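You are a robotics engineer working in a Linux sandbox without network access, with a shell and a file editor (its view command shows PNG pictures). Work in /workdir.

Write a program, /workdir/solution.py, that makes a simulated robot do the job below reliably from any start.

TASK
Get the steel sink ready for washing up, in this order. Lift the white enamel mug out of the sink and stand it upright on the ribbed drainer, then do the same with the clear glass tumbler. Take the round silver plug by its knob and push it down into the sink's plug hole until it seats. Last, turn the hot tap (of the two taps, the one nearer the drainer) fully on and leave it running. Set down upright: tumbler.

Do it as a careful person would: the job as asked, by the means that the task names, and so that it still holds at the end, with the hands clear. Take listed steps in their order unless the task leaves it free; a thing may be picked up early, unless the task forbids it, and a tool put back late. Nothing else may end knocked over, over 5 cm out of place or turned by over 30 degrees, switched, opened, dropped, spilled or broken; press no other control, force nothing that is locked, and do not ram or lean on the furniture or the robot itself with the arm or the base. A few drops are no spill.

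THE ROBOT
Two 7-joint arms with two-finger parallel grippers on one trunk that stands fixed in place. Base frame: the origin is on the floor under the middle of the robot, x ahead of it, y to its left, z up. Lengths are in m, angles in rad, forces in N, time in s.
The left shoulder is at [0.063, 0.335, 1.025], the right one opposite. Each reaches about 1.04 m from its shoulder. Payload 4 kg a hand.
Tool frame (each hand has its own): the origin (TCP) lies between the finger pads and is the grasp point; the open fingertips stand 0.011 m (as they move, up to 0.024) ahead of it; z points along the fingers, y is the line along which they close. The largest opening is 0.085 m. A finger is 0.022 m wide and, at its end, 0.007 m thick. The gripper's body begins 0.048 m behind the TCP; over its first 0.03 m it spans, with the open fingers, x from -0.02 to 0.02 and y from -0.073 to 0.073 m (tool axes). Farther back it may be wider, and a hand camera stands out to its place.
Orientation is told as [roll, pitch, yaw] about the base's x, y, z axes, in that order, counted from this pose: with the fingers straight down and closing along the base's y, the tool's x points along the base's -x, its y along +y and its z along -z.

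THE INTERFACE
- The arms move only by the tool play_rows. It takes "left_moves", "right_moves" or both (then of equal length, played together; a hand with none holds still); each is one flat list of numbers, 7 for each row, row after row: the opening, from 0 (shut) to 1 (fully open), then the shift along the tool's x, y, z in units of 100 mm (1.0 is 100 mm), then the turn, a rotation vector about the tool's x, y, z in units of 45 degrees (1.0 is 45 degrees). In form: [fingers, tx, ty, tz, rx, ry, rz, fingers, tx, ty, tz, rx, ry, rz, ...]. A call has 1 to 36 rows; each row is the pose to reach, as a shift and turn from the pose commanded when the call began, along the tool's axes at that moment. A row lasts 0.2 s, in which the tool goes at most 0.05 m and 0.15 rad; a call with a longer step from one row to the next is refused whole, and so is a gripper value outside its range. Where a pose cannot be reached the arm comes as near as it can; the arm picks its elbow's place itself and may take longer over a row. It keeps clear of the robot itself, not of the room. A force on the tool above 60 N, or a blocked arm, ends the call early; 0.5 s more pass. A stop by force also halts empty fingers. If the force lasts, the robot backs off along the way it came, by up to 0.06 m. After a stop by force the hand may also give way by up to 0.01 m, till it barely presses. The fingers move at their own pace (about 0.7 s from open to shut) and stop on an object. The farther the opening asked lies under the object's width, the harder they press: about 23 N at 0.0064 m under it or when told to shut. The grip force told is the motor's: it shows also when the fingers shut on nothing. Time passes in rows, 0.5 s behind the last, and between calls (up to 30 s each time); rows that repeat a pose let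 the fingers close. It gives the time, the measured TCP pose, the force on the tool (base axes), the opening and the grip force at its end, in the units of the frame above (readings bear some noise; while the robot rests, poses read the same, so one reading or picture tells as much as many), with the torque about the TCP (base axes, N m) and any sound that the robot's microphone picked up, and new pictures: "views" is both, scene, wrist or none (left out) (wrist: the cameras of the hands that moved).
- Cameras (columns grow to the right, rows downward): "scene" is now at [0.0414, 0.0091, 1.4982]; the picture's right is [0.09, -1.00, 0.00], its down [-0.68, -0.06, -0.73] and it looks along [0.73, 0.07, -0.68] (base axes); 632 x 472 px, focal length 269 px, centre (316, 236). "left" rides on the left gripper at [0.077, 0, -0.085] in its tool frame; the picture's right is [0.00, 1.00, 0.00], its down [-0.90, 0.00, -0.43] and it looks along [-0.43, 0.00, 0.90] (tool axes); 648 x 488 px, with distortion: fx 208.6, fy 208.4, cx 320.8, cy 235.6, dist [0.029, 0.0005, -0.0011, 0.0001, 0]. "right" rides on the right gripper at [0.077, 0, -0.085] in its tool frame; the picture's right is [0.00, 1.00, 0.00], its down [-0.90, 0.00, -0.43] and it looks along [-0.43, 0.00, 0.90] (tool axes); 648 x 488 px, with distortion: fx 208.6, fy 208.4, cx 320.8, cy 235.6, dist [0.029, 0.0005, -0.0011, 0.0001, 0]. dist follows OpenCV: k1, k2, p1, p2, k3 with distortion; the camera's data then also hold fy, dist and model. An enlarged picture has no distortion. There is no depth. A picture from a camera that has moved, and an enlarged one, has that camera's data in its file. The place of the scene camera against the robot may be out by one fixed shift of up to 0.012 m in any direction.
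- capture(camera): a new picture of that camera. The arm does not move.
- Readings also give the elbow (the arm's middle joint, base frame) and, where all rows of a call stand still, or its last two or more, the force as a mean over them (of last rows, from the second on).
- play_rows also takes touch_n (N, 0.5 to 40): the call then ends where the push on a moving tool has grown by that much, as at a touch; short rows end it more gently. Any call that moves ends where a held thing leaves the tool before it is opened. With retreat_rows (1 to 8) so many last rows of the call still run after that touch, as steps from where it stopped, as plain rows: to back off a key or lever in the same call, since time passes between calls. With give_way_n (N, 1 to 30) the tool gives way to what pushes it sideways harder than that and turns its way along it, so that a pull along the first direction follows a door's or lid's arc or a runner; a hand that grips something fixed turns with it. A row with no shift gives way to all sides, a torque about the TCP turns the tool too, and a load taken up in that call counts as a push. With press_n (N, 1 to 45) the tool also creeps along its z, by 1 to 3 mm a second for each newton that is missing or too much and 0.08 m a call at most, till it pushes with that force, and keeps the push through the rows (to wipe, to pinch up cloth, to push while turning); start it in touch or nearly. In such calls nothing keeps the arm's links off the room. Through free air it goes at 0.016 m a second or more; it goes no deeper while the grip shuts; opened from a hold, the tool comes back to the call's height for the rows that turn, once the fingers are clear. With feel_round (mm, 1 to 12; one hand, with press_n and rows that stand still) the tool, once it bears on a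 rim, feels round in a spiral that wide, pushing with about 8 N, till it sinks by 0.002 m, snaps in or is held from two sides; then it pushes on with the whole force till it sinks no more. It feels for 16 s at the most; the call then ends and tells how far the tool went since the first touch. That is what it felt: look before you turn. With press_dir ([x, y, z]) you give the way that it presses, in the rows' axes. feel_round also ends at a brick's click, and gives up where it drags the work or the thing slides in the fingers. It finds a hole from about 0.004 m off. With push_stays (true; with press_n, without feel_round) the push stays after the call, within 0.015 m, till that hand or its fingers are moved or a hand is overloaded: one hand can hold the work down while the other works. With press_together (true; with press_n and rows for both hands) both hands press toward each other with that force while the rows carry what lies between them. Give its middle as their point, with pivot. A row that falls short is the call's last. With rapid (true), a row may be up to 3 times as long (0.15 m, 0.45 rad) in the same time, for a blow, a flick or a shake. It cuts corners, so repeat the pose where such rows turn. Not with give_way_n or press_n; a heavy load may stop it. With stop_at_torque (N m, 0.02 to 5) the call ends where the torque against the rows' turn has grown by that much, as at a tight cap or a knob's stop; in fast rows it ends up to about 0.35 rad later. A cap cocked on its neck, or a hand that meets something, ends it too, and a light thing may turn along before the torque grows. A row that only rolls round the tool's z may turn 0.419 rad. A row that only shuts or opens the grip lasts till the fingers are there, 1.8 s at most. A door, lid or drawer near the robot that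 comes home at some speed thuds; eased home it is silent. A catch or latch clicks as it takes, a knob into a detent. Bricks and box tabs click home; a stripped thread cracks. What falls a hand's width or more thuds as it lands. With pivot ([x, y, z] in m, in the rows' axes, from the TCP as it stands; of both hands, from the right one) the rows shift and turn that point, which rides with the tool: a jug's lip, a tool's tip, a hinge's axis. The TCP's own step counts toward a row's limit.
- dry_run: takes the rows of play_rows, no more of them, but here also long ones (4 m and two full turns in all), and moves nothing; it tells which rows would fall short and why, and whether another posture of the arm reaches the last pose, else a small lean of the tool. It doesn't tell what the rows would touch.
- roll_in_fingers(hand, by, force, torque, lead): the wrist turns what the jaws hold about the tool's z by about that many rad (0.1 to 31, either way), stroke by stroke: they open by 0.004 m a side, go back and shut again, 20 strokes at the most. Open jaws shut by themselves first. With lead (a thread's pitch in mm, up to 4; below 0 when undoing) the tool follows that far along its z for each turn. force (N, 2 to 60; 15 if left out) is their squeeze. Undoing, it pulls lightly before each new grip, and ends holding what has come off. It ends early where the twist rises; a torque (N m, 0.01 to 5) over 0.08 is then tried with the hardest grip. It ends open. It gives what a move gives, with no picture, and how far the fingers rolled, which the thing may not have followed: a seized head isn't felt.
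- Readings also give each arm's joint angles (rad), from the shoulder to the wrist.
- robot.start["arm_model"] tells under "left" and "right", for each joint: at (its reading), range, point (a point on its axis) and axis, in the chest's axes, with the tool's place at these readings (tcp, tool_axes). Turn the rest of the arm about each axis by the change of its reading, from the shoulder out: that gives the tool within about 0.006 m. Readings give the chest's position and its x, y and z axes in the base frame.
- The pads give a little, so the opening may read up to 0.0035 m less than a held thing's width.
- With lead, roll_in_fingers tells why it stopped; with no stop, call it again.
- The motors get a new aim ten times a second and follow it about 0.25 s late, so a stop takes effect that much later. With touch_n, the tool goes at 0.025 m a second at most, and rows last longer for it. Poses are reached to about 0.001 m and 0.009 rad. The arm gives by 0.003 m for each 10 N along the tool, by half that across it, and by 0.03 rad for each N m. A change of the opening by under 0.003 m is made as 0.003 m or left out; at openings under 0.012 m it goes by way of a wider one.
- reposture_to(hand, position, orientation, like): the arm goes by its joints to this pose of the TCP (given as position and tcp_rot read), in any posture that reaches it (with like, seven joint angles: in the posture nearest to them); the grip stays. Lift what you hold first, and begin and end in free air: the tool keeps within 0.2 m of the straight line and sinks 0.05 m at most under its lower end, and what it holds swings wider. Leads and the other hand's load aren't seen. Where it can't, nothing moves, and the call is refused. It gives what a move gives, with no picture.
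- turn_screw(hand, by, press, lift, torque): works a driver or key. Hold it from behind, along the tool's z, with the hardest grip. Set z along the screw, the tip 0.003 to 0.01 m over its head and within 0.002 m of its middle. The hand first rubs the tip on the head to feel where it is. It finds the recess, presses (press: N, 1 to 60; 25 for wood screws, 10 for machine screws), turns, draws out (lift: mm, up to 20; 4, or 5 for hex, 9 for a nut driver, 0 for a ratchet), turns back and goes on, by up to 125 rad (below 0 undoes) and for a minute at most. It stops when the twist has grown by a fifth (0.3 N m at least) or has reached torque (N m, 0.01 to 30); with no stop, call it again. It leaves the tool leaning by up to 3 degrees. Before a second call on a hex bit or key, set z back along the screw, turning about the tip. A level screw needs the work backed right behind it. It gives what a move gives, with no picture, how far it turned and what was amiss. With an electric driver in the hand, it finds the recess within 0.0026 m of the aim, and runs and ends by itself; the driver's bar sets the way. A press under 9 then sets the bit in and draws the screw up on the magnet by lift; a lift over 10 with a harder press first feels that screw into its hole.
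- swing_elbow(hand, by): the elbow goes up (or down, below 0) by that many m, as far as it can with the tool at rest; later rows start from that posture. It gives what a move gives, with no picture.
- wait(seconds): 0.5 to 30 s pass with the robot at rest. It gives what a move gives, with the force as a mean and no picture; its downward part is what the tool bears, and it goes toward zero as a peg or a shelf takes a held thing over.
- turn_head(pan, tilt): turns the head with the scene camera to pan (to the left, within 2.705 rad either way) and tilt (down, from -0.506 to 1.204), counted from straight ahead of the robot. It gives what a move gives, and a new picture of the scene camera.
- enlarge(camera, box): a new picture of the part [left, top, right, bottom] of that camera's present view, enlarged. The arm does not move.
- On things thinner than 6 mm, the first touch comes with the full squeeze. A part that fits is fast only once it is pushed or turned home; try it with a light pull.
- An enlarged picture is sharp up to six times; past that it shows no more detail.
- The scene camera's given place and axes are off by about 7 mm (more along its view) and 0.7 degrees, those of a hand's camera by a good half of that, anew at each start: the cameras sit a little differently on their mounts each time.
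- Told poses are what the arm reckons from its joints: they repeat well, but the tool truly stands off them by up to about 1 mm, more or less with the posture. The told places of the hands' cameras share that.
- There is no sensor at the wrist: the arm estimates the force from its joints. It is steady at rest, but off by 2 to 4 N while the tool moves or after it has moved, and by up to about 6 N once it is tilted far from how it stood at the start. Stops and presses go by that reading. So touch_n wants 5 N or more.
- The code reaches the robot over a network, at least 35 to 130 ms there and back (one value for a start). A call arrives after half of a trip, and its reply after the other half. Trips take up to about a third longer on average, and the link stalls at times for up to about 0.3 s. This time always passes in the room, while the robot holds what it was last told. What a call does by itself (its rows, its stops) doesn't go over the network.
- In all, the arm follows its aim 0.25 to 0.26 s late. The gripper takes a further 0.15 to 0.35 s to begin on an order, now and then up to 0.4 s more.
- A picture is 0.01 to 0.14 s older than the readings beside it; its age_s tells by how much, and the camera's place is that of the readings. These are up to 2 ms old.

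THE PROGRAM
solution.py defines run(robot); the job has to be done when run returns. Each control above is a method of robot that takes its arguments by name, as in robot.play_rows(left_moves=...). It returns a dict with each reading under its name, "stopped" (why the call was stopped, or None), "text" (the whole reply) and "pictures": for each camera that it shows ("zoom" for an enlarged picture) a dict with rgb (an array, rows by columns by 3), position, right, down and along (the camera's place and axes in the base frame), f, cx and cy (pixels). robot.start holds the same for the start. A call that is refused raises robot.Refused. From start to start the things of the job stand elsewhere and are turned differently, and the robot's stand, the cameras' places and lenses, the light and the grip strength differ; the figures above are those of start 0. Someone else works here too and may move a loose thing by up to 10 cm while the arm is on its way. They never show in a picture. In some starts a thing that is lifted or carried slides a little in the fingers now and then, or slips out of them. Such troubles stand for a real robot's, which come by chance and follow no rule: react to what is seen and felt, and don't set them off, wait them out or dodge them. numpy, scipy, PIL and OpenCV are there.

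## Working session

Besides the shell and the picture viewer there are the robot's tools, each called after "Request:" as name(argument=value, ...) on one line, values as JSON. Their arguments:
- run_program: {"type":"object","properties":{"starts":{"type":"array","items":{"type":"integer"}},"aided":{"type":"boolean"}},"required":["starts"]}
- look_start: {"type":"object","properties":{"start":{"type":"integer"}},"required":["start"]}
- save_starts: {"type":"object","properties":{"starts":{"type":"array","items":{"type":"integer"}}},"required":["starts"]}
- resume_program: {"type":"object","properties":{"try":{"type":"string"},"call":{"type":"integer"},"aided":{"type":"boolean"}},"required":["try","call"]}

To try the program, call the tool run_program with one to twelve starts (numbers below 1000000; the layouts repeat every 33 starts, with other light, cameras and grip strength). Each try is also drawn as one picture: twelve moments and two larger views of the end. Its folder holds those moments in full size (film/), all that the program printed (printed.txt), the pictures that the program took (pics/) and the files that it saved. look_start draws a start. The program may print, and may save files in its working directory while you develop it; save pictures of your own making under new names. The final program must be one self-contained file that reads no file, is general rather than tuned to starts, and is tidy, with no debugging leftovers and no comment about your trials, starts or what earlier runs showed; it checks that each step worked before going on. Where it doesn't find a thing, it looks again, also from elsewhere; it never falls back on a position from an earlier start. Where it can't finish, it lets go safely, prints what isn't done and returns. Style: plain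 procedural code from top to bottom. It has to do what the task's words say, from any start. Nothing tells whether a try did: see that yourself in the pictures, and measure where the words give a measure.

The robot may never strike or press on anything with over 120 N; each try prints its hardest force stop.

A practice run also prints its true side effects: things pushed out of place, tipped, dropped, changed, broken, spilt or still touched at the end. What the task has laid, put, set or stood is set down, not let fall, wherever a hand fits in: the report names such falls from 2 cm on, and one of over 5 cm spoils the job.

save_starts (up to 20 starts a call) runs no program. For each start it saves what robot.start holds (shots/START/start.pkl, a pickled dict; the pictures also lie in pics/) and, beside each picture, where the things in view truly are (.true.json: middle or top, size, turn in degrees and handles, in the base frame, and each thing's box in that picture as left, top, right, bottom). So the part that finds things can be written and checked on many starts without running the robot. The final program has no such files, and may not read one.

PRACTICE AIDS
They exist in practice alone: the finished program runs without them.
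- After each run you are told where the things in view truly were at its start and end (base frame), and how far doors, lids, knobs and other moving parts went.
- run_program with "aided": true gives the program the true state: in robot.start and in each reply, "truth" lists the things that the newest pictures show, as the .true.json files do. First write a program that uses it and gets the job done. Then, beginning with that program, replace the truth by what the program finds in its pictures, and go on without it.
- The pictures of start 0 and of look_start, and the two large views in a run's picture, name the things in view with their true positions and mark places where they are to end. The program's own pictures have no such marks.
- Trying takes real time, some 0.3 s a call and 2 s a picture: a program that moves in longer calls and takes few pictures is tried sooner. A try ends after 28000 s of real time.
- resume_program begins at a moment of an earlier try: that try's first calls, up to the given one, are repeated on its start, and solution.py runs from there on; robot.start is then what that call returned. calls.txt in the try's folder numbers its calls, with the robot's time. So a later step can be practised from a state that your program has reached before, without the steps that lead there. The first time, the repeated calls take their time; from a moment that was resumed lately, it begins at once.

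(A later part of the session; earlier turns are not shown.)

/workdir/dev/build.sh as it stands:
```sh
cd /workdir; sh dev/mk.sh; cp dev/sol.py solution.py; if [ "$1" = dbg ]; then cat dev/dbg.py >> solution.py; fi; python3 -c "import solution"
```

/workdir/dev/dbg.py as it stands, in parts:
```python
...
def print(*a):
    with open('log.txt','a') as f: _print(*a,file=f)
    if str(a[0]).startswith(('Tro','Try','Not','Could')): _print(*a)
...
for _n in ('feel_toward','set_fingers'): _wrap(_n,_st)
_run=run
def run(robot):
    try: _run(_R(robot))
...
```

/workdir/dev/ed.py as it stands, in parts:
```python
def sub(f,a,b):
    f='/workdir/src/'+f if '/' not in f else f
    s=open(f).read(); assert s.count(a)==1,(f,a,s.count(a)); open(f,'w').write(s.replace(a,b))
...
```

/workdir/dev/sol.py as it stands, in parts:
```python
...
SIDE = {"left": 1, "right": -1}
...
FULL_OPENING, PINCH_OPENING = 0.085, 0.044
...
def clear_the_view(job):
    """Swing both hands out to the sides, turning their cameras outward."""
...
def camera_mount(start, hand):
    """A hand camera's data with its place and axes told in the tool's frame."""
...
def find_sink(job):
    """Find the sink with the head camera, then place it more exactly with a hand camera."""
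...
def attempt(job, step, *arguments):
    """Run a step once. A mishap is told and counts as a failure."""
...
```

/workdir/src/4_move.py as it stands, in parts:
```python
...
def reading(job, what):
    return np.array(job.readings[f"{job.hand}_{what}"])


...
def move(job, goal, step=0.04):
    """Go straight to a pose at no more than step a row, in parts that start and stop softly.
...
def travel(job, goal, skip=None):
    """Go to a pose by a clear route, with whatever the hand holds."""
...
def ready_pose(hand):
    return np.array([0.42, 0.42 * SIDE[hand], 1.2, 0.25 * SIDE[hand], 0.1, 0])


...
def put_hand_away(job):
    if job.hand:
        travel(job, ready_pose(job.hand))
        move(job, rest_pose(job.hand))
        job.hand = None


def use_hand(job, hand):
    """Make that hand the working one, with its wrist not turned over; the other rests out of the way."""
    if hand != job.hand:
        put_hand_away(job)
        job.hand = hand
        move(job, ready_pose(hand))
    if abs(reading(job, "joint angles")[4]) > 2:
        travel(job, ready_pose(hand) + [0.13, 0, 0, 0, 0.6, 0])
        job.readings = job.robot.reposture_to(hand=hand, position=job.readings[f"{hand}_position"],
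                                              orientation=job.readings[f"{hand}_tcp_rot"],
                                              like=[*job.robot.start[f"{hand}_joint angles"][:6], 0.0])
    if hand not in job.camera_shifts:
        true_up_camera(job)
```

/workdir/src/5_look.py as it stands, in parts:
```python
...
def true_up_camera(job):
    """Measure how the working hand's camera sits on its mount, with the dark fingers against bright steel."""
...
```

```bash
cd /workdir && cat dev/exp5.py; ls runs | grep -E "^028"; tail -30 runs/028_*/log.txt | cut -c1-300; grep -n -B3 -A3 -i "refus\|posture" runs/029_start6/log.txt | cut -c1-330 | head -60; sed -n 105,116p runs/030_start229/calls.txt | cut -c1-300
```

```text
def run(robot):
    np.set_printoptions(precision=2,suppress=True,linewidth=200)
    job = SimpleNamespace(robot=robot, readings=robot.start, hand=None, load=None, missed={h:[] for h in SIDE}, opening=dict.fromkeys(SIDE, FULL_OPENING))
    clear_the_view(job); job.hand='right'
    for name,pose in (('ready',ready_pose('right')),('lean.7',np.array([.55,-.42,1.2,-.2,.7,0])),('lean1.1',np.array([.66,-.42,1.25,-.15,1.1,0]))):
        move(job,pose); q=reading(job,'joint angles'); print(name,q)
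        for like in ([*q[:4],2.9,-q[5],q[6]-2.9],[*robot.start['right_joint angles'][:6],0]):
            t=job.readings['clock']
            try:
                job.readings=robot.reposture_to(hand='right',position=reading(job,'position').tolist(),orientation=reading(job,'tcp_rot').tolist(),like=[float(x) for x in like])
                print('  ->',reading(job,'joint angles'),present_pose(job),round(job.readings['clock']-t,1),job.readings['stopped'])
            except robot.Refused as e: print('  refused',e)
028_start1
266-  650 set_fingers 0.085 -> None at [ 0.4205 -0.4199  1.1997 -0.2526  0.097   0.004 ] F [-0.3  0.6  1. ] w 0.0851 el 1.4371 q [-2.9 -1.7  2.9]
267-Trouble: it found no way there; nothing moved.
268-  652 set_fingers 0.085 -> None at [ 0.4199 -0.4202  1.1999 -0.2516  0.101  -0.005 ] F [-0.4  0.6  0.1] w 0.0851 el 1.434 q [-2.9 -1.7  2.9]
269:  reposture 378 [0.087, 0.07, 0.377, 1.302, -0.033, 1.674, 0.03]
270-  676 set_fingers 0.085 -> None at [ 0.7757 -0.1767  0.7901 -0.0004  0.298   0.004 ] F [-1.4  1.4  2. ] w 0.0851 el 1.2321 q [-0.1  0.8 -0.2]
271-  676 locate pic#381 plug [ 0.8258 -0.1767  0.617 ] 0.03 -> (1.049, [ 0.815  -0.1928  0.617 ]) ERR [ 1.  -0.8  0.5] tilt 0 yaw -88.0
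272-  676 fit_upturned_plug (pic#381) [ 0.815  -0.1928  0.617 ] 0.015 -> (0.1641, [ 0.821  -0.1858  0.617 ], 4.189) 
105 194.2 s play_rows
106 196.7 s play_rows
107 198.6 s play_rows
108 199.8 s play_rows
109 203.2 s play_rows
110 205.9 s play_rows
111 212.9 s reposture_to
112 215.5 s play_rows
113 217.9 s swing_elbow
114 219.8 s play_rows
115 221.4 s swing_elbow
116 223.2 s play_rowstail: cannot open 'runs/028_*/log.txt' for reading: No such file or directory
```

```bash
cd /workdir && cat runs/028_start1/printed.txt | cut -c1-250; grep -n -i -B2 -A1 "no way there" runs/029_start6/log.txt | cut -c1-260 | head -40
```

```text
ready [-0.02  0.07  0.25  1.31 -0.01  1.67  0.02]
  -> [ 0.65  0.08  0.99  1.33  3.07 -1.67 -3.05] [ 0.42 -0.42  1.2  -0.24  0.1  -0.01] 14.8 None
  -> [ 0.07  0.06  0.34  1.32 -0.02  1.66  0.02] [ 0.42 -0.42  1.2  -0.25  0.11 -0.  ] 15.5 None
lean.7 [ 0.11 -0.04  0.27  1.64  0.04  0.85 -0.04]
  -> [ 1.42  0.29  2.01  1.65  2.57 -0.98 -2.65] [ 0.55 -0.42  1.2  -0.2   0.7   0.01] 10.0 None
  -> [ 0.07 -0.04  0.23  1.64  0.03  0.84 -0.05] [ 0.55 -0.42  1.2  -0.21  0.7   0.01] 10.0 None
lean1.1 [ 0.06  0.05  0.22  1.69 -0.04  0.31  0.03]
  -> [ 0.21  0.05  0.38  1.7   3.04 -0.31 -3.04] [ 0.66 -0.42  1.25 -0.13  1.09 -0.02] 9.7 None
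  -> [-0.22  0.06 -0.07  1.68  0.03  0.31 -0.02] [ 0.66 -0.42  1.25 -0.12  1.09 -0.03] 9.6 None
261-  swing 368 1.2 right by 0.026 got 0.011 tcp moved 0.0001 [ 0.5806 -0.3245  1.0196  0.1286  0.504  -0.004 ] el 1.42 [-2.7 -0.6  2.9] 
262-  swing 371 1.9 right by 0.036 got 0.030 tcp moved 0.0007 [ 0.4191 -0.4195  1.2002 -0.2536  0.101  -0.003 ] el 1.44 [-2.9 -1.7  2.9] 
263:Trouble: it found no way there; nothing moved.
264-  648 set_fingers 0.085 -> None at [ 0.4194 -0.4194  1.1997 -0.2516  0.1    -0.005 ] F [0.7 0.3 0.4] w 0.0851 el 1.439 q [-2.9 -1.7  2.9]
265:Trouble: it found no way there; nothing moved.
266-  650 set_fingers 0.085 -> None at [ 0.4205 -0.4199  1.1997 -0.2526  0.097   0.004 ] F [-0.3  0.6  1. ] w 0.0851 el 1.4371 q [-2.9 -1.7  2.9]
267:Trouble: it found no way there; nothing moved.
268-  652 set_fingers 0.085 -> None at [ 0.4199 -0.4202  1.1999 -0.2516  0.101  -0.005 ] F [-0.4  0.6  0.1] w 0.0851 el 1.434 q [-2.9 -1.7  2.9]
```

```bash
cd /workdir && cat dev/ed.py && cp -r src dev/src_030 && python3 - <<'E'
import sys; sys.path.insert(0,'dev')
from ed import *
import inspect
s=open('src/4_move.py').read()
i=s.index('def use_hand')
s=s[:i]+'''def is_wound_up(job):
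    """Whether the upper arm or the forearm has rolled far round, as they may when the arm passes through the straight."""
    return np.any(np.abs(reading(job, "joint angles")[[2, 4]]) > [1.0, 2.0])


def unwind(job):
    """Bring a wound-up arm back into a posture like its first one, out in free air."""
    travel(job, ready_pose(job.hand) + [0.13, 0, 0, 0, 0.6, 0])
    for _ in range(4):
        if is_wound_up(job):
            job.readings = job.robot.reposture_to(hand=job.hand, position=reading(job, "position").tolist(),
                                                  orientation=reading(job, "tcp_rot").tolist(),
                                                  like=[0.0, *job.robot.start[f"{job.hand}_joint angles"][1:6], 0.0])


def use_hand(job, hand):
    """Make that hand the working one; the other rests out of the way."""
    if hand != job.hand:
        put_hand_away(job)
        job.hand = hand
        move(job, ready_pose(hand))
    if is_wound_up(job):
        unwind(job)
    if hand not in job.camera_shifts:
        true_up_camera(job)

'''
open('src/4_move.py','w').write(s)
d=open('dev/dbg.py').read()
d=d.replace("_run=run\n","_uh=use_hand\ndef use_hand(job,hand):\n    if job.hand: print('  use_hand',job.hand,hand,'q',reading(job,'joint angles').round(2).tolist())\n    _uh(job,hand)\n_run=run\n")
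open('dev/dbg.py','w').write(d)
E
tail -5 dev/src_030/4_move.py | cat -A | tail -3; head -3 src/5_look.py | cat -A; cat dev/mk.sh; awk 'length>120{print FILENAME": "FNR}' src/*.py
```

```text
def sub(f,a,b):
    f='/workdir/src/'+f if '/' not in f else f
    s=open(f).read(); assert s.count(a)==1,(f,a,s.count(a)); open(f,'w').write(s.replace(a,b))
def fn(f,name,b):
    f='/workdir/src/'+f if '/' not in f else f
    s=open(f).read(); i=s.index('def '+name+'('); j=s.find('\n\n\n',i)
    open(f,'w').write(s[:i]+b.strip('\n')+(s[j:] if j>0 else '\n\n') if b else s[:i]+s[j+3:])
    if hand not in job.camera_shifts:$
        true_up_camera(job)$
$
$
# ---------------------------------------------------------------- looking$
$
cd /workdir; cat src/[0-9]_*.py > dev/sol.py
src/4_move.py: 115
```

```bash
cd /workdir && python3 - <<'E'
import sys; sys.path.insert(0,'dev')
from ed import *
sub('4_move.py','"""Whether the upper arm or the forearm has rolled far round, as they may when the arm passes through the straight."""','"""Whether the upper arm or the forearm has rolled far round, as they may where a joint passes the straight."""')
E
cat > dev/exp6.py <<'E'

def run(robot):
    job = SimpleNamespace(robot=robot, readings=robot.start, hand=None, load=None,
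                          opening=dict.fromkeys(SIDE, FULL_OPENING), missed={hand: [] for hand in SIDE},
                          mounts={hand: camera_mount(robot.start, hand) for hand in SIDE}, camera_shifts={},
                          sink=None, hole=None, tap_shut=None, things={})
    clear_the_view(job); find_sink(job)
    for hand in ('right','left'):
        use_hand(job,hand)
        for k in range(4):
            travel(job,ready_pose(hand)+[0.13,0,0,0,0.6,0]); q=reading(job,'joint angles')
            try: job.readings=robot.reposture_to(hand=hand,position=reading(job,'position').tolist(),orientation=reading(job,'tcp_rot').tolist(),like=[float(x) for x in [*q[:4],2.9*(-1)**k,-q[5],q[6]-2.9*(-1)**k]])
            except robot.Refused as e: print('Try: setup refused',e)
            print('Try: wound',hand,reading(job,'joint angles').round(2)); t=job.readings['clock']
            for _ in range(3):
                if attempt(job,use_hand,hand) is None: break
            print('Try:   now',reading(job,'joint angles').round(2),round(job.readings['clock']-t))
    put_hand_away(job)
E
sh dev/mk.sh; cat dev/sol.py dev/exp6.py dev/dbg.py > solution.py; python3 -c "import solution"
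```

```text
(no output)
```

Request:
run_program(starts=[31,12], aided=true)

```text
start 31: the program ran to its end; ended at 221 s after 69 calls; force stops 0; side effects: none; picture: runs/031_start31/film.png
truly, at the start (base frame, m): enamel mug middle [0.611, -0.462, 0.657], turned 42.0 degrees; tumbler middle [0.298, -0.555, 0.663], turned 96.0 degrees; plug middle [0.875, -0.054, 0.908], turned -80.0 degrees; catering sink plug hole top [0.568, -0.535, 0.617], turned -135.0 degrees; hot tap head middle [0.815, -0.656, 1.073], turned to 0.0 degrees (shut 0.0, open 85.0)
truly, at the end (base frame, m): enamel mug middle [0.611, -0.462, 0.657], turned 42.0 degrees; catering sink drainer top [0.969, -0.127, 0.895], turned -135.0 degrees; tumbler middle [0.298, -0.555, 0.663], turned 96.0 degrees; plug middle [0.875, -0.054, 0.908], turned -80.0 degrees; catering sink plug hole top [0.568, -0.535, 0.617], turned -135.0 degrees; hot tap head middle [0.815, -0.656, 1.073], turned to 0.0 degrees (shut 0.0, open 85.0)
truly, parts that move: hot tap head turns from 0 (shut) to 85 (open) degrees: 0 at the start, 0 to 0 on the way, 0 at the end; cold tap head turns from 0 (shut) to 85 (open) degrees: 0 at the start, 0 to 0 on the way, 0 at the end
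Try: wound right [ 1.47 -0.33  1.21  1.66  0.69  1.   -0.62]
Try:   now [ 0.08 -0.04  0.21  1.64  0.1   0.85 -0.15] 6
Try: wound right [ 0.14 -0.04  0.27  1.64 -3.03 -0.85  2.98]
Try:   now [ 0.02 -0.04  0.15  1.64  0.1   0.84 -0.15] 12
Try: wound right [ 1.47 -0.33  1.21  1.66  0.7   1.   -0.64]
Try:   now [ 0.14 -0.04  0.26  1.63  0.12  0.86 -0.16] 6
Try: wound right [ 0.07 -0.04  0.19  1.65 -3.02 -0.84  2.97]
Try:   now [-0.1  -0.04  0.04  1.63  0.08  0.86 -0.14] 11
Try: wound left [ 1.61  0.2   2.05  1.66  2.8  -0.9  -2.89]
Try:   now [ 0.14 -0.04  0.27  1.64  0.12  0.84 -0.16] 12
Try: wound left [ 0.28 -0.05  0.39  1.65 -3.   -0.84  2.95]
Try:   now [ 0.04 -0.04  0.18  1.63  0.1   0.86 -0.15] 12
Try: wound left [ 1.46 -0.32  1.2   1.66  0.7   1.   -0.62]
Try:   now [ 0.   -0.04  0.15  1.63  0.09  0.86 -0.14] 7
Try: wound left [ 0.1  -0.04  0.22  1.64 -3.01 -0.85  2.96]
Try:   now [-0.16 -0.04 -0.01  1.64  0.08  0.84 -0.13] 12

start 12: the program ran to its end; ended at 249 s after 71 calls; force stops 0; side effects: none; picture: runs/031_start12/film.png
truly, at the start (base frame, m): enamel mug middle [0.686, 0.534, 0.657], turned -42.0 degrees; catering sink drainer top [0.339, 0.757, 0.895], turned -45.0 degrees; tumbler middle [0.595, 0.382, 0.663], turned -94.0 degrees; plug middle [0.267, 0.542, 0.908], turned -98.0 degrees; catering sink plug hole top [0.748, 0.355, 0.617], turned -45.0 degrees; hot tap head middle [0.868, 0.603, 1.073], turned to 0.0 degrees (shut 0.0, open 85.0)
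truly, at the end (base frame, m): enamel mug middle [0.686, 0.534, 0.657], turned -42.0 degrees; catering sink drainer top [0.339, 0.757, 0.895], turned -45.0 degrees; tumbler middle [0.595, 0.382, 0.663], turned -94.0 degrees; plug middle [0.267, 0.542, 0.908], turned -98.0 degrees; catering sink plug hole top [0.748, 0.355, 0.617], turned -45.0 degrees; hot tap head middle [0.868, 0.603, 1.073], turned to 0.0 degrees (shut 0.0, open 85.0)
truly, parts that move: hot tap head turns from 0 (shut) to 85 (open) degrees: 0 at the start, 0 to 0 on the way, 0 at the end; cold tap head turns from 0 (shut) to 85 (open) degrees: 0 at the start, 0 to 0 on the way, 0 at the end
Try: wound right [ 1.6   0.22  2.05  1.66  2.78 -0.9  -2.88]
Try:   now [-0.02 -0.04  0.11  1.63  0.12  0.86 -0.17] 10
Try: wound right [ 0.16 -0.04  0.28  1.64 -3.01 -0.84  2.96]
Try:   now [-0.16 -0.03 -0.02  1.63  0.09  0.85 -0.14] 13
Try: wound right [-2.37 -0.85 -0.88  1.61  1.82 -1.65 -2.24]
Try:   now [-2.37 -0.85 -0.88  1.61  1.82 -1.65 -2.24] 0
Try: wound right [-1.85 -0.24 -1.35  1.6  -0.43  0.92  0.31]
Try:   now [-0.26 -0.03 -0.12  1.62  0.1   0.86 -0.16] 7
Try: wound left [-2.37 -0.86 -0.88  1.6   1.83 -1.66 -2.24]
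Try:   now [-2.37 -0.86 -0.88  1.6   1.83 -1.66 -2.24] 0
Try: wound left [-1.79 -0.21 -1.34  1.61 -0.37  0.89  0.26]
Try:   now [-0.32 -0.03 -0.17  1.64  0.09  0.84 -0.15] 6
Try: wound left [-2.37 -0.87 -0.86  1.61  1.82 -1.66 -2.24]
Try:   now [-2.37 -0.87 -0.86  1.61  1.82 -1.66 -2.24] 0
Try: wound left [-1.76 -0.18 -1.34  1.62 -0.34  0.87  0.23]
Try:   now [-0.39 -0.02 -0.24  1.61  0.08  0.87 -0.14] 6
```

```bash
cd /workdir && python3 - <<'E'
s=open('src/4_move.py').read()
i=s.index('def is_wound_up')
s=s[:i]+'''def unwind(job):
    """Out in free air, bring the arm into the posture in which none of its joints is twisted."""
    travel(job, ready_pose(job.hand) + [0.13, 0, 0, 0, 0.6, 0])
    plain = [0.0, 0.0, 0.0, 1.6, 0.0, 0.9, 0.0]
    for _ in range(4):
        if np.abs(reading(job, "joint angles") - plain).max() < 0.7:
            return
        job.readings = job.robot.reposture_to(hand=job.hand, position=reading(job, "position").tolist(),
                                              orientation=reading(job, "tcp_rot").tolist(), like=plain)


def use_hand(job, hand):
    """Make that hand the working one, with neither upper arm nor forearm rolled over; the other rests aside."""
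    if hand != job.hand:
        put_hand_away(job)
        job.hand = hand
        move(job, ready_pose(hand))
    upper_arm_roll, forearm_roll = np.abs(reading(job, "joint angles")[[2, 4]])
    if upper_arm_roll > 1.2 or forearm_roll > 2:
        unwind(job)
    if hand not in job.camera_shifts:
        true_up_camera(job)

'''
open('src/4_move.py','w').write(s)
E
sh dev/build.sh dbg; awk 'length>120{print FILENAME": "FNR}' src/*.py; python3 -c "print([(s,s%33) for s in (262,243,211,212,213,214,215,216,217,218,219,220)])"
```

```text
[(262, 31), (243, 12), (211, 13), (212, 14), (213, 15), (214, 16), (215, 17), (216, 18), (217, 19), (218, 20), (219, 21), (220, 22)]
```

Request:
run_program(starts=[262,243,211,212,213,214,215,216,217,218,219,220])

```text
start 262: the program ran to its end; ended at 332 s after 214 calls; force stops 0; side effects: none; picture: runs/032_start262/film.png
truly, at the start (base frame, m): enamel mug middle [0.611, -0.462, 0.657], turned 42.0 degrees; catering sink drainer top [0.969, -0.127, 0.895], turned -135.0 degrees; tumbler middle [0.298, -0.555, 0.663], turned 96.0 degrees; plug middle [0.875, -0.054, 0.908], turned -80.0 degrees; catering sink plug hole top [0.568, -0.535, 0.617], turned -135.0 degrees; hot tap head middle [0.815, -0.656, 1.073], turned to 0.0 degrees (shut 0.0, open 85.0)
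truly, at the end (base frame, m): enamel mug middle [0.854, -0.232, 0.935], turned 65.0 degrees; catering sink drainer top [0.969, -0.127, 0.895], turned -135.0 degrees; tumbler middle [0.751, -0.101, 0.941], turned -116.0 degrees; plug middle [0.875, -0.054, 0.908], turned -80.0 degrees; catering sink plug hole top [0.568, -0.535, 0.617], turned -135.0 degrees; hot tap head middle [0.815, -0.656, 1.073], turned to 0.0 degrees (shut 0.0, open 85.0)
truly, parts that move: hot tap head turns from 0 (shut) to 85 (open) degrees: 0 at the start, 0 to 0 on the way, 0 at the end; cold tap head turns from 0 (shut) to 85 (open) degrees: 0 at the start, 0 to 0 on the way, 0 at the end
Trouble: the hand met something on its way down.
Trouble: the arm cannot follow the way to its pose.
Trouble: the arm cannot follow the way to its pose.
Trouble: the hand met something on its way down.
Trouble: the hand met something on its way down.
Trouble: the hand met something on its way down.
Trouble: the hand met something on its way down.
Trouble: the hand met something on its way down.
Trouble: the hand met something on its way down.
Trouble: the hand met something on its way down.
Not done: seat the plug; turn the hot tap fully on

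start 243: the program ran to its end; ended at 215 s after 116 calls; force stops 0; side effects: none; picture: runs/032_start243/film.png
truly, at the start (base frame, m): enamel mug middle [0.686, 0.534, 0.657], turned -42.0 degrees; catering sink drainer top [0.339, 0.757, 0.895], turned -45.0 degrees; tumbler middle [0.595, 0.382, 0.663], turned -94.0 degrees; plug middle [0.267, 0.542, 0.908], turned -98.0 degrees; catering sink plug hole top [0.748, 0.355, 0.617], turned -45.0 degrees; hot tap head middle [0.868, 0.603, 1.073], turned to 0.0 degrees (shut 0.0, open 85.0)
truly, at the end (base frame, m): enamel mug middle [0.521, 0.756, 0.935], turned 26.0 degrees; catering sink drainer top [0.339, 0.757, 0.895], turned -45.0 degrees; tumbler middle [0.31, 0.836, 0.941], turned -33.0 degrees; plug middle [0.747, 0.355, 0.631], turned -147.0 degrees; catering sink plug hole top [0.748, 0.355, 0.617], turned -45.0 degrees; hot tap head middle [0.868, 0.603, 1.073], turned to 85.0 degrees (shut 0.0, open 85.0)
truly, parts that move: hot tap head turns from 0 (shut) to 85 (open) degrees: 0 at the start, 0 to 85 on the way, 85 at the end; cold tap head turns from 0 (shut) to 85 (open) degrees: 0 at the start, 0 to 0 on the way, 0 at the end

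start 211: the program ran to its end; ended at 325 s after 166 calls; force stops 0; side effects: none; picture: runs/032_start211/film.png
truly, at the start (base frame, m): enamel mug middle [0.716, -0.101, 0.657], turned 164.0 degrees; catering sink drainer top [0.725, 0.295, 0.895], turned -90.0 degrees; tumbler middle [0.704, -0.48, 0.663], turned 89.0 degrees; plug middle [0.511, 0.097, 0.908], turned 175.0 degrees; catering sink plug hole top [0.73, -0.278, 0.617], turned -90.0 degrees; hot tap head middle [0.99, -0.188, 1.073], turned to 0.0 degrees (shut 0.0, open 85.0)
truly, at the end (base frame, m): enamel mug middle [0.745, 0.167, 0.935], turned -179.0 degrees; catering sink drainer top [0.725, 0.295, 0.895], turned -90.0 degrees; tumbler middle [0.598, 0.262, 0.941], turned 164.0 degrees; plug middle [0.729, -0.278, 0.63], turned 144.0 degrees; catering sink plug hole top [0.73, -0.278, 0.617], turned -90.0 degrees; hot tap head middle [0.99, -0.188, 1.073], turned to 85.0 degrees (shut 0.0, open 85.0)
truly, parts that move: hot tap head turns from 0 (shut) to 85 (open) degrees: 0 at the start, 0 to 85 on the way, 85 at the end; cold tap head turns from 0 (shut) to 85 (open) degrees: 0 at the start, 0 to 0 on the way, 0 at the end
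Trouble: stopped in row 5 (right hand): the held thing left the tool; the commanded pose is now the measured one.

start 212: the program ran to its end; ended at 348 s after 177 calls; force stops 0; side effects: none; picture: runs/032_start212/film.png
truly, at the start (base frame, m): enamel mug middle [0.6, -0.252, 0.657], turned -106.0 degrees; catering sink drainer top [0.725, 0.295, 0.895], turned -90.0 degrees; tumbler middle [0.88, -0.48, 0.663], turned -65.0 degrees; plug middle [0.556, 0.066, 0.908], turned 15.0 degrees; catering sink plug hole top [0.73, -0.278, 0.617], turned -90.0 degrees; hot tap head middle [0.99, -0.188, 1.073], turned to 0.0 degrees (shut 0.0, open 85.0)
truly, at the end (base frame, m): enamel mug middle [0.765, 0.164, 0.935], turned -59.0 degrees; catering sink drainer top [0.725, 0.295, 0.895], turned -90.0 degrees; tumbler middle [0.556, 0.294, 0.941], turned -7.0 degrees; plug middle [0.729, -0.278, 0.63], turned -26.0 degrees; catering sink plug hole top [0.73, -0.278, 0.617], turned -90.0 degrees; hot tap head middle [0.99, -0.188, 1.073], turned to 85.0 degrees (shut 0.0, open 85.0)
truly, parts that move: hot tap head turns from 0 (shut) to 85 (open) degrees: 0 at the start, 0 to 85 on the way, 85 at the end; cold tap head turns from 0 (shut) to 85 (open) degrees: 0 at the start, 0 to 0 on the way, 0 at the end
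Trouble: the mug is no longer where it was.

start 213: the program ran to its end; ended at 327 s after 177 calls; force stops 0; side effects: none; picture: runs/032_start213/film.png
truly, at the start (base frame, m): enamel mug middle [0.826, -0.203, 0.657], turned 134.0 degrees; catering sink drainer top [0.725, 0.345, 0.895], turned -90.0 degrees; tumbler middle [0.643, -0.231, 0.663], turned 75.0 degrees; plug middle [0.6, 0.187, 0.908], turned 99.0 degrees; catering sink plug hole top [0.73, -0.228, 0.617], turned -90.0 degrees; hot tap head middle [0.99, -0.138, 1.073], turned to 0.0 degrees (shut 0.0, open 85.0)
truly, at the end (base frame, m): enamel mug middle [0.747, 0.371, 0.935], turned -160.0 degrees; catering sink drainer top [0.725, 0.345, 0.895], turned -90.0 degrees; tumbler middle [0.601, 0.466, 0.941], turned 128.0 degrees; plug middle [0.727, -0.228, 0.631], turned 61.0 degrees; catering sink plug hole top [0.73, -0.228, 0.617], turned -90.0 degrees; hot tap head middle [0.99, -0.138, 1.073], turned to 85.0 degrees (shut 0.0, open 85.0)
truly, parts that move: hot tap head turns from 0 (shut) to 85 (open) degrees: 0 at the start, 0 to 85 on the way, 85 at the end; cold tap head turns from 0 (shut) to 85 (open) degrees: 0 at the start, 0 to 0 on the way, 0 at the end
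Trouble: the mug has slid far down in the fingers.
Trouble: stopped in row 6 (right hand): the held thing left the tool; the commanded pose is now the measured one.

start 214: the program ran to its end; ended at 313 s after 161 calls; force stops 0; side effects: none; picture: runs/032_start214/film.png
truly, at the start (base frame, m): enamel mug middle [0.656, -0.046, 0.657], turned 174.0 degrees; catering sink drainer top [0.725, 0.345, 0.895], turned -90.0 degrees; tumbler middle [0.575, -0.406, 0.663], turned -96.0 degrees; plug middle [0.497, 0.378, 0.908], turned -98.0 degrees; catering sink plug hole top [0.73, -0.228, 0.617], turned -90.0 degrees; hot tap head middle [0.99, -0.138, 1.073], turned to 0.0 degrees (shut 0.0, open 85.0)
truly, at the end (base frame, m): enamel mug middle [0.706, 0.261, 0.935], turned 175.0 degrees; catering sink drainer top [0.725, 0.345, 0.895], turned -90.0 degrees; tumbler middle [0.56, 0.182, 0.941], turned 13.0 degrees; plug middle [0.729, -0.228, 0.63], turned -158.0 degrees; catering sink plug hole top [0.73, -0.228, 0.617], turned -90.0 degrees; hot tap head middle [0.99, -0.138, 1.073], turned to 85.0 degrees (shut 0.0, open 85.0); glasswasher start button middle [0.482, 0.88, 1.061], slid to -0.0 (shut 0.0, open 0.002)
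truly, parts that move: hot tap head turns from 0 (shut) to 85 (open) degrees: 0 at the start, 0 to 85 on the way, 85 at the end; glasswasher start button slides from 0 (shut) to 2 (open) mm: -0 at the start, -0 to -0 on the way, -0 at the end; cold tap head turns from 0 (shut) to 85 (open) degrees: 0 at the start, 0 to 0 on the way, 0 at the end

start 215: the program ran to its end; ended at 412 s after 197 calls; force stops 0; side effects: none; picture: runs/032_start215/film.png
truly, at the start (base frame, m): enamel mug middle [0.638, -0.034, 0.657], turned -83.0 degrees; catering sink drainer top [0.725, 0.345, 0.895], turned -90.0 degrees; tumbler middle [0.779, -0.226, 0.663], turned 100.0 degrees; plug middle [0.67, 0.198, 0.908], turned -142.0 degrees; catering sink plug hole top [0.73, -0.228, 0.617], turned -90.0 degrees; hot tap head middle [0.99, -0.138, 1.073], turned to 0.0 degrees (shut 0.0, open 85.0)
truly, at the end (base frame, m): enamel mug middle [0.614, 0.375, 0.935], turned -14.0 degrees; catering sink drainer top [0.725, 0.345, 0.895], turned -90.0 degrees; tumbler middle [0.76, 0.464, 0.941], turned 128.0 degrees; plug middle [0.728, -0.228, 0.631], turned 178.0 degrees; catering sink plug hole top [0.73, -0.228, 0.617], turned -90.0 degrees; hot tap head middle [0.99, -0.138, 1.073], turned to 85.0 degrees (shut 0.0, open 85.0); glasswasher start button middle [0.482, 0.88, 1.061], slid to -0.0 (shut 0.0, open 0.002)
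truly, parts that move: hot tap head turns from 0 (shut) to 85 (open) degrees: 0 at the start, 0 to 85 on the way, 85 at the end; glasswasher start button slides from 0 (shut) to 2 (open) mm: -0 at the start, -0 to -0 on the way, -0 at the end; cold tap head turns from 0 (shut) to 85 (open) degrees: 0 at the start, 0 to 0 on the way, 0 at the end

start 216: the program ran to its end; ended at 374 s after 195 calls; force stops 0; side effects: none; picture: runs/032_start216/film.png
truly, at the start (base frame, m): enamel mug middle [0.559, -0.326, 0.657], turned -98.0 degrees; catering sink drainer top [0.725, 0.345, 0.895], turned -90.0 degrees; tumbler middle [0.665, -0.283, 0.663], turned 84.0 degrees; plug middle [0.663, 0.184, 0.908], turned -113.0 degrees; catering sink plug hole top [0.73, -0.228, 0.617], turned -90.0 degrees; hot tap head middle [0.99, -0.138, 1.073], turned to 0.0 degrees (shut 0.0, open 85.0)
truly, at the end (base frame, m): enamel mug middle [0.78, 0.379, 0.935], turned -35.0 degrees; catering sink drainer top [0.725, 0.345, 0.895], turned -90.0 degrees; tumbler middle [0.842, 0.215, 0.941], turned 114.0 degrees; plug middle [0.731, -0.224, 0.63], turned 162.0 degrees; catering sink plug hole top [0.73, -0.228, 0.617], turned -90.0 degrees; hot tap head middle [0.99, -0.138, 1.073], turned to 85.0 degrees (shut 0.0, open 85.0)
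truly, parts that move: hot tap head turns from 0 (shut) to 85 (open) degrees: 0 at the start, 0 to 85 on the way, 85 at the end; cold tap head turns from 0 (shut) to 85 (open) degrees: 0 at the start, 0 to 0 on the way, 0 at the end
Trouble: stopped in row 7 (right hand): the held thing left the tool; the commanded pose is now the measured one.
Trouble: stopped in row 8 (right hand): the held thing left the tool; the commanded pose is now the measured one.

start 217: the program ran to its end; ended at 353 s after 184 calls; force stops 0; side effects: none; picture: runs/032_start217/film.png
truly, at the start (base frame, m): enamel mug middle [0.783, -0.253, 0.657], turned 158.0 degrees; catering sink drainer top [0.725, 0.395, 0.895], turned -90.0 degrees; tumbler middle [0.556, -0.061, 0.663], turned -76.0 degrees; plug middle [0.643, 0.263, 0.908], turned 170.0 degrees; catering sink plug hole top [0.73, -0.178, 0.617], turned -90.0 degrees; hot tap head middle [0.99, -0.088, 1.073], turned to 0.0 degrees (shut 0.0, open 85.0)
truly, at the end (base frame, m): enamel mug middle [0.63, 0.497, 0.935], turned -127.0 degrees; catering sink drainer top [0.725, 0.395, 0.895], turned -90.0 degrees; tumbler middle [0.563, 0.383, 0.941], turned -68.0 degrees; plug middle [0.729, -0.177, 0.631], turned 150.0 degrees; catering sink plug hole top [0.73, -0.178, 0.617], turned -90.0 degrees; hot tap head middle [0.99, -0.088, 1.073], turned to 85.0 degrees (shut 0.0, open 85.0)
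truly, parts that move: hot tap head turns from 0 (shut) to 85 (open) degrees: 0 at the start, 0 to 85 on the way, 85 at the end; cold tap head turns from 0 (shut) to 85 (open) degrees: 0 at the start, 0 to 0 on the way, 0 at the end

start 218: the program ran to its end; ended at 324 s after 169 calls; force stops 0; side effects: none; picture: runs/032_start218/film.png
truly, at the start (base frame, m): enamel mug middle [0.802, -0.233, 0.657], turned -125.0 degrees; catering sink drainer top [0.725, 0.295, 0.895], turned -90.0 degrees; tumbler middle [0.542, -0.193, 0.663], turned 90.0 degrees; plug middle [0.596, 0.272, 0.908], turned -174.0 degrees; catering sink plug hole top [0.73, -0.278, 0.617], turned -90.0 degrees; hot tap head middle [0.99, -0.188, 1.073], turned to 0.0 degrees (shut 0.0, open 85.0)
truly, at the end (base frame, m): enamel mug middle [0.715, 0.124, 0.935], turned -89.0 degrees; catering sink drainer top [0.725, 0.295, 0.895], turned -90.0 degrees; tumbler middle [0.639, 0.458, 0.941], turned 123.0 degrees; plug middle [0.728, -0.277, 0.63], turned 140.0 degrees; catering sink plug hole top [0.73, -0.278, 0.617], turned -90.0 degrees; hot tap head middle [0.99, -0.188, 1.073], turned to 85.0 degrees (shut 0.0, open 85.0)
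truly, parts that move: hot tap head turns from 0 (shut) to 85 (open) degrees: 0 at the start, 0 to 85 on the way, 85 at the end; cold tap head turns from 0 (shut) to 85 (open) degrees: 0 at the start, 0 to 0 on the way, 0 at the end

start 219: the program ran to its end; ended at 352 s after 188 calls; force stops 0; side effects: none; picture: runs/032_start219/film.png
truly, at the start (base frame, m): enamel mug middle [0.726, -0.146, 0.657], turned 144.0 degrees; catering sink drainer top [0.725, 0.345, 0.895], turned -90.0 degrees; tumbler middle [0.85, -0.34, 0.663], turned 163.0 degrees; plug middle [0.547, 0.317, 0.908], turned 135.0 degrees; catering sink plug hole top [0.73, -0.228, 0.617], turned -90.0 degrees; hot tap head middle [0.99, -0.138, 1.073], turned to 0.0 degrees (shut 0.0, open 85.0)
truly, at the end (base frame, m): enamel mug middle [0.788, 0.312, 0.935], turned 159.0 degrees; catering sink drainer top [0.725, 0.345, 0.895], turned -90.0 degrees; tumbler middle [0.561, 0.184, 0.941], turned -144.0 degrees; plug middle [0.73, -0.228, 0.63], turned 104.0 degrees; catering sink plug hole top [0.73, -0.228, 0.617], turned -90.0 degrees; hot tap head middle [0.99, -0.138, 1.073], turned to 85.0 degrees (shut 0.0, open 85.0)
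truly, parts that move: hot tap head turns from 0 (shut) to 85 (open) degrees: 0 at the start, 0 to 85 on the way, 85 at the end; cold tap head turns from 0 (shut) to 85 (open) degrees: 0 at the start, 0 to 0 on the way, 0 at the end
Trouble: the tumbler is no longer where it was.

start 220: the program ran to its end; ended at 343 s after 176 calls; force stops 0; side effects: none; picture: runs/032_start220/film.png
truly, at the start (base frame, m): enamel mug middle [0.662, -0.135, 0.657], turned 111.0 degrees; catering sink drainer top [0.725, 0.395, 0.895], turned -90.0 degrees; tumbler middle [0.829, -0.203, 0.663], turned 170.0 degrees; plug middle [0.772, 0.207, 0.908], turned 174.0 degrees; catering sink plug hole top [0.73, -0.178, 0.617], turned -90.0 degrees; hot tap head middle [0.99, -0.088, 1.073], turned to 0.0 degrees (shut 0.0, open 85.0)
truly, at the end (base frame, m): enamel mug middle [0.708, 0.392, 0.935], turned 172.0 degrees; catering sink drainer top [0.725, 0.395, 0.895], turned -90.0 degrees; tumbler middle [0.558, 0.243, 0.941], turned -153.0 degrees; plug middle [0.728, -0.178, 0.63], turned 143.0 degrees; catering sink plug hole top [0.73, -0.178, 0.617], turned -90.0 degrees; hot tap head middle [0.99, -0.088, 1.073], turned to 85.0 degrees (shut 0.0, open 85.0)
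truly, parts that move: hot tap head turns from 0 (shut) to 85 (open) degrees: 0 at the start, 0 to 85 on the way, 85 at the end; glasswasher start button slides from 0 (shut) to 2 (open) mm: -0 at the start, -0 to -0 on the way, -0 at the end; cold tap head turns from 0 (shut) to 85 (open) degrees: 0 at the start, 0 to 0 on the way, 0 at the end
Trouble: the tumbler is no longer where it was.
```

```bash
cd /workdir; grep -n "Done: stand the tumbler" runs/032_start262/log.txt; sed -n '/Done: stand the tumbler/,$p' runs/032_start262/log.txt | grep -vE "fit_upturned|is_look|knob_is|set_fingers" | cut -c1-290 | head -70; for d in runs/032_*; do echo $d $(grep -c leant $d/log.txt) swing=$(grep -c swing $d/log.txt) repost=$(grep -c reposture $d/log.txt); done
```

```text
75:Done: stand the tumbler on the drainer
Done: stand the tumbler on the drainer
  use_hand right right q [0.22, 0.7, -0.24, 0.63, 0.18, 1.53, -0.09]
  162 locate pic#89 plug hole [ 0.5729 -0.537   0.617 ] 0.04 -> (0.9909, [ 0.5691 -0.5339  0.617 ]) 
  use_hand right right q [-0.33, 0.74, -0.01, 1.72, 0.0, 0.68, -0.45]
  164 locate pic#91 plug hole [ 0.5691 -0.5339  0.617 ] 0.012 -> (0.92, [ 0.5682 -0.5344  0.617 ]) 
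  use_hand right right q [-0.31, 0.95, 0.01, 1.74, -0.0, 0.45, -0.45]
  172 locate pic#96 plug [ 0.8748 -0.0527  0.895 ] 0.03 -> (0.7942, [ 0.8746 -0.0527  0.895 ]) 
  172 inspect plug [ 0.8748 -0.0527  0.895 ] -> True {foot=[ 0.8746 -0.0527  0.895 ] handle=None}
  172 plan_carry plug [ 0.8746 -0.0527  0.895 ] [[ 0.5682 -0.5344  0.617 ]] [0.] 0.3 -> None 
  172 plan_carry plug [ 0.8746 -0.0527  0.895 ] arr(8, 3) [0.0089 0.0019 0.0085 0.0125 0.0112 0.0054 0.0105 0.0111] 1.05 -> {cost=1.411 hand=right held=[-0.018   0.      0.0313] take=[ 0.8666 -0.0512  0.9302 -0.1745  0.75    0.    ] put=[ 0.6346 -0.3977  0.6522  0.3491  0.75    0.    ] spo
  use_hand right right q [0.22, 0.84, -0.18, 0.64, 0.16, 1.22, -0.07]
  176 locate pic#100 plug [ 0.8746 -0.0527  0.895 ] 0.02 -> (0.8432, [ 0.8753 -0.0534  0.895 ]) 
  178 locate pic#102 plug [ 0.8753 -0.0534  0.895 ] 0.02 -> (0.8961, [ 0.8753 -0.0534  0.895 ]) 
  179 feel_toward [ 0.8673 -0.0519  0.9302 -0.1745  0.75    0.    ] 7 0.005 -> True at [ 0.8678 -0.0519  0.9616 -0.1766  0.742   0.007 ] F [-0.4  0.8  1.4] w 0.0443 el 1.2318 q [ 0.4  0.9 -0.8]
Trouble: the hand met something on its way down.
  use_hand right right q [0.52, 1.06, 0.14, 0.65, 0.42, 0.87, -0.84]
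  185 locate pic#108 plug [ 0.8753 -0.0534  0.895 ] 0.03 -> (0.7963, [ 0.8746 -0.0527  0.895 ]) 
  185 inspect plug [ 0.8753 -0.0534  0.895 ] -> True {foot=[ 0.8746 -0.0527  0.895 ] handle=None}
  185 plan_carry plug [ 0.8746 -0.0527  0.895 ] [[ 0.5682 -0.5344  0.617 ]] [0.] 0.3 -> None 
  185 plan_carry plug [ 0.8746 -0.0527  0.895 ] arr(8, 3) [0.0089 0.0019 0.0085 0.0125 0.0112 0.0054 0.0105 0.0111] 1.05 -> {cost=1.59 hand=right held=[-0.0221  0.      0.0283] take=[ 0.8643 -0.0489  0.9292 -0.3491  0.975   0.    ] put=[ 0.632  -0.3987  0.6512  0.3491  0.975   0.    ] spot
  use_hand right right q [0.22, 0.85, -0.23, 0.63, 0.21, 1.23, -0.08]
  191 locate pic#113 plug [ 0.8746 -0.0527  0.895 ] 0.02 -> (0.8209, [ 0.8751 -0.0539  0.895 ]) 
Trouble: the arm cannot follow the way to its pose.
  use_hand right right q [0.7, 1.09, 0.41, 0.75, 0.57, 0.79, -1.25]
Trouble: the arm cannot follow the way to its pose.
  use_hand right right q [0.55, 0.89, 0.18, 0.98, 0.5, 0.66, -0.92]
  201 locate pic#121 plug [ 0.8751 -0.0539  0.895 ] 0.03 -> (0.8274, [ 0.8751 -0.0532  0.895 ]) 
  201 inspect plug [ 0.8751 -0.0539  0.895 ] -> True {foot=[ 0.8751 -0.0532  0.895 ] handle=None}
  201 plan_carry plug [ 0.8751 -0.0532  0.895 ] [[ 0.5682 -0.5344  0.617 ]] [0.] 0.3 -> None 
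  201 plan_carry plug [ 0.8751 -0.0532  0.895 ] arr(8, 3) [0.0089 0.0019 0.0085 0.0125 0.0112 0.0054 0.0105 0.0111] 1.05 -> {cost=1.873 hand=right held=[-0.0208  0.      0.0294] take=[ 0.8701 -0.0619  0.9296  1.0472  0.9     0.    ] put=[ 0.6329 -0.3984  0.6516  0.3491  0.9     0.    ] spo
  use_hand right right q [0.35, 0.77, -0.21, 0.87, 0.32, 0.94, -0.3]
  swing 125 2.0 right by 0.025 got 0.019 tcp moved 0.0006 [ 0.8384 -0.0517  1.039   0.7876  0.796   0.002 ] el 1.29 [-0.3  0.8  0.7] 
  209 locate pic#127 plug [ 0.8751 -0.0532  0.895 ] 0.02 -> (0.7592, [ 0.8746 -0.0539  0.895 ]) 
  211 locate pic#129 plug [ 0.8746 -0.0539  0.895 ] 0.02 -> (0.7283, [ 0.8741 -0.0539  0.895 ]) 
  212 feel_toward [ 0.8691 -0.0626  0.9296  1.0472  0.9     0.    ] 7 0.005 -> True at [ 0.8695 -0.0626  0.9629  1.0276  0.897   0.017 ] F [-1.3 -0.6 -0.9] w 0.044 el 1.1918 q [-0.4  0.9  1.1]
Trouble: the hand met something on its way down.
  use_hand right right q [-0.03, 1.16, -0.47, 0.6, -0.37, 0.91, 1.15]
  222 locate pic#136 plug [ 0.8741 -0.0539  0.895 ] 0.03 -> (0.8145, [ 0.8748 -0.0527  0.895 ]) 
  222 inspect plug [ 0.8741 -0.0539  0.895 ] -> True {foot=[ 0.8748 -0.0527  0.895 ] handle=None}
  222 plan_carry plug [ 0.8748 -0.0527  0.895 ] [[ 0.5682 -0.5344  0.617 ]] [0.] 0.3 -> None 
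  222 plan_carry plug [ 0.8748 -0.0527  0.895 ] arr(8, 3) [0.0089 0.0019 0.0085 0.0125 0.0112 0.0054 0.0105 0.0111] 1.05 -> {cost=1.886 hand=right held=[-0.0164  0.      0.0322] take=[ 0.8693 -0.0573  0.9304  0.6981  0.675   0.    ] put=[ 0.6355 -0.3974  0.6524  0.3491  0.675   0.    ] spo
  use_hand right right q [0.53, 0.76, 0.24, 0.88, -0.12, 0.93, -0.09]
  225 locate pic#139 plug [ 0.8748 -0.0527  0.895 ] 0.02 -> (0.842, [ 0.8743 -0.0534  0.895 ]) 
  227 locate pic#141 plug [ 0.8743 -0.0534  0.895 ] 0.02 -> (0.8337, [ 0.8748 -0.0539  0.895 ]) 
  229 feel_toward [ 0.8693 -0.0585  0.9304  0.6981  0.675   0.    ] 7 0.005 -> True at [ 0.8687 -0.0582  0.9545  0.6966  0.669  -0.005 ] F [-0.7  0.4  1.8] w 0.045 el 1.2329 q [-0.3  0.9  0.6]
Trouble: the hand met something on its way down.
  234 feel_toward [ 0.8694 -0.0588  1.0148  0.6966  0.67   -0.005 ] 20 0.005 -> False at [ 0.8691 -0.0597  1.0144  0.6966  0.674  -0.005 ] F [-0.3  0.5  1.2] w 0.045 el 1.238 q [-0.3  1.   0.5]
  use_hand right right q [0.2, 1.04, -0.07, 0.48, -0.26, 1.03, 0.54]
  237 locate pic#147 plug [ 0.8748 -0.0539  0.895 ] 0.03 -> (0.8186, [ 0.8748 -0.0527  0.895 ]) 
  237 inspect plug [ 0.8748 -0.0539  0.895 ] -> True {foot=[ 0.8748 -0.0527  0.895 ] handle=None}
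  237 plan_carry plug [ 0.8748 -0.0527  0.895 ] [[ 0.5682 -0.5344  0.617 ]] [0.] 0.3 -> None 
  237 plan_carry plug [ 0.8748 -0.0527  0.895 ] arr(8, 3) [0.0089 0.0019 0.0085 0.0125 0.0112 0.0054 0.0105 0.0111] 1.05 -> {cost=2.224 hand=right held=[-0.0208  0.      0.0294] take=[ 0.8654 -0.0492  0.9296 -0.3491  0.9     0.    ] put=[ 0.6329 -0.3984  0.6516  0.3491  0.9     0.    ] spo
  use_hand right right q [0.52, 0.75, 0.22, 0.89, -0.11, 0.91, -0.08]
  242 locate pic#151 plug [ 0.8748 -0.0527  0.895 ] 0.02 -> (0.8324, [ 0.8753 -0.0534  0.895 ]) 
  swing 153 1.8 right by 0.022 got 0.015 tcp moved 0.0007 [ 0.8653 -0.0492  0.9629 -0.3406  0.896  -0.01  ] el 1.21 [ 0.4  0.9 -1.1] 
  246 locate pic#154 plug [ 0.8753 -0.0534  0.895 ] 0.02 -> (0.8896, [ 0.8751 -0.0534  0.895 ]) 
  248 feel_toward [ 0.8657 -0.0499  0.9296 -0.3491  0.9     0.    ] 7 0.005 -> True at [ 0.8656 -0.0505  0.9616 -0.3436  0.894  -0.009 ] F [1.  1.2 1.1] w 0.045 el 1.2091 q [ 0.4  0.9 -1.1]
Trouble: the hand met something on its way down.
  use_hand right right q [0.69, 1.11, 0.44, 0.68, 0.41, 0.85, -1.14]
  255 locate pic#160 plug [ 0.8751 -0.0534  0.895 ] 0.03 -> (0.822, [ 0.8751 -0.0529  0.895 ]) 
  255 inspect plug [ 0.8751 -0.0534  0.895 ] -> True {foot=[ 0.8751 -0.0529  0.895 ] handle=None}
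  255 plan_carry plug [ 0.8751 -0.0529  0.895 ] [[ 0.5682 -0.5344  0.617 ]] [0.] 0.3 -> None 
  255 plan_carry plug [ 0.8751 -0.0529  0.895 ] arr(8, 3) [0.0089 0.0019 0.0085 0.0125 0.0112 0.0054 0.0105 0.0111] 1.05 -> {cost=2.521 hand=right held=[-0.0164  0.      0.0322] take=[ 0.8679 -0.0529  0.9304 -0.      0.675   0.    ] put=[ 0.6355 -0.3974  0.6524  0.3491  0.675   0.    ] spo
  use_hand right right q [0.39, 0.76, -0.11, 0.86, 0.21, 0.94, -0.25]
  258 locate pic#163 plug [ 0.8751 -0.0529  0.895 ] 0.02 -> (0.8301, [ 0.8751 -0.0536  0.895 ]) 
  260 locate pic#165 plug [ 0.8751 -0.0536  0.895 ] 0.02 -> (0.9007, [ 0.8753 -0.0536  0.895 ]) 
  262 feel_toward [ 0.8681 -0.0536  0.9304 -0.      0.675   0.    ] 7 0.005 -> True at [ 0.8673 -0.0534  0.9546 -0.0036  0.669  -0.002 ] F [-0.4  0.3  2. ] w 0.045 el 1.2369 q [ 0.3  0.8 -0.5]
Trouble: the hand met something on its way down.
  266 feel_toward [ 0.8676 -0.0535  1.0145 -0.0036  0.67   -0.002 ] 20 0.005 -> False at [ 0.8676 -0.0542  1.0135 -0.0036  0.674  -0.002 ] F [0.2 0.7 0.9] w 0.045 el 1.2431 q [ 0.3  1.  -0.5]
  use_hand right right q [0.44, 1.02, 0.06, 0.5, 0.25, 1.0, -0.49]
runs/032_start211 0 swing=0 repost=0
runs/032_start212 0 swing=1 repost=0
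runs/032_start213 0 swing=3 repost=0
runs/032_start214 0 swing=0 repost=0
runs/032_start215 0 swing=1 repost=0
runs/032_start216 0 swing=1 repost=0
runs/032_start217 0 swing=2 repost=0
runs/032_start218 0 swing=0 repost=0
runs/032_start219 0 swing=2 repost=0
runs/032_start220 0 swing=2 repost=0
runs/032_start243 0 swing=1 repost=0
runs/032_start262 0 swing=8 repost=0
```

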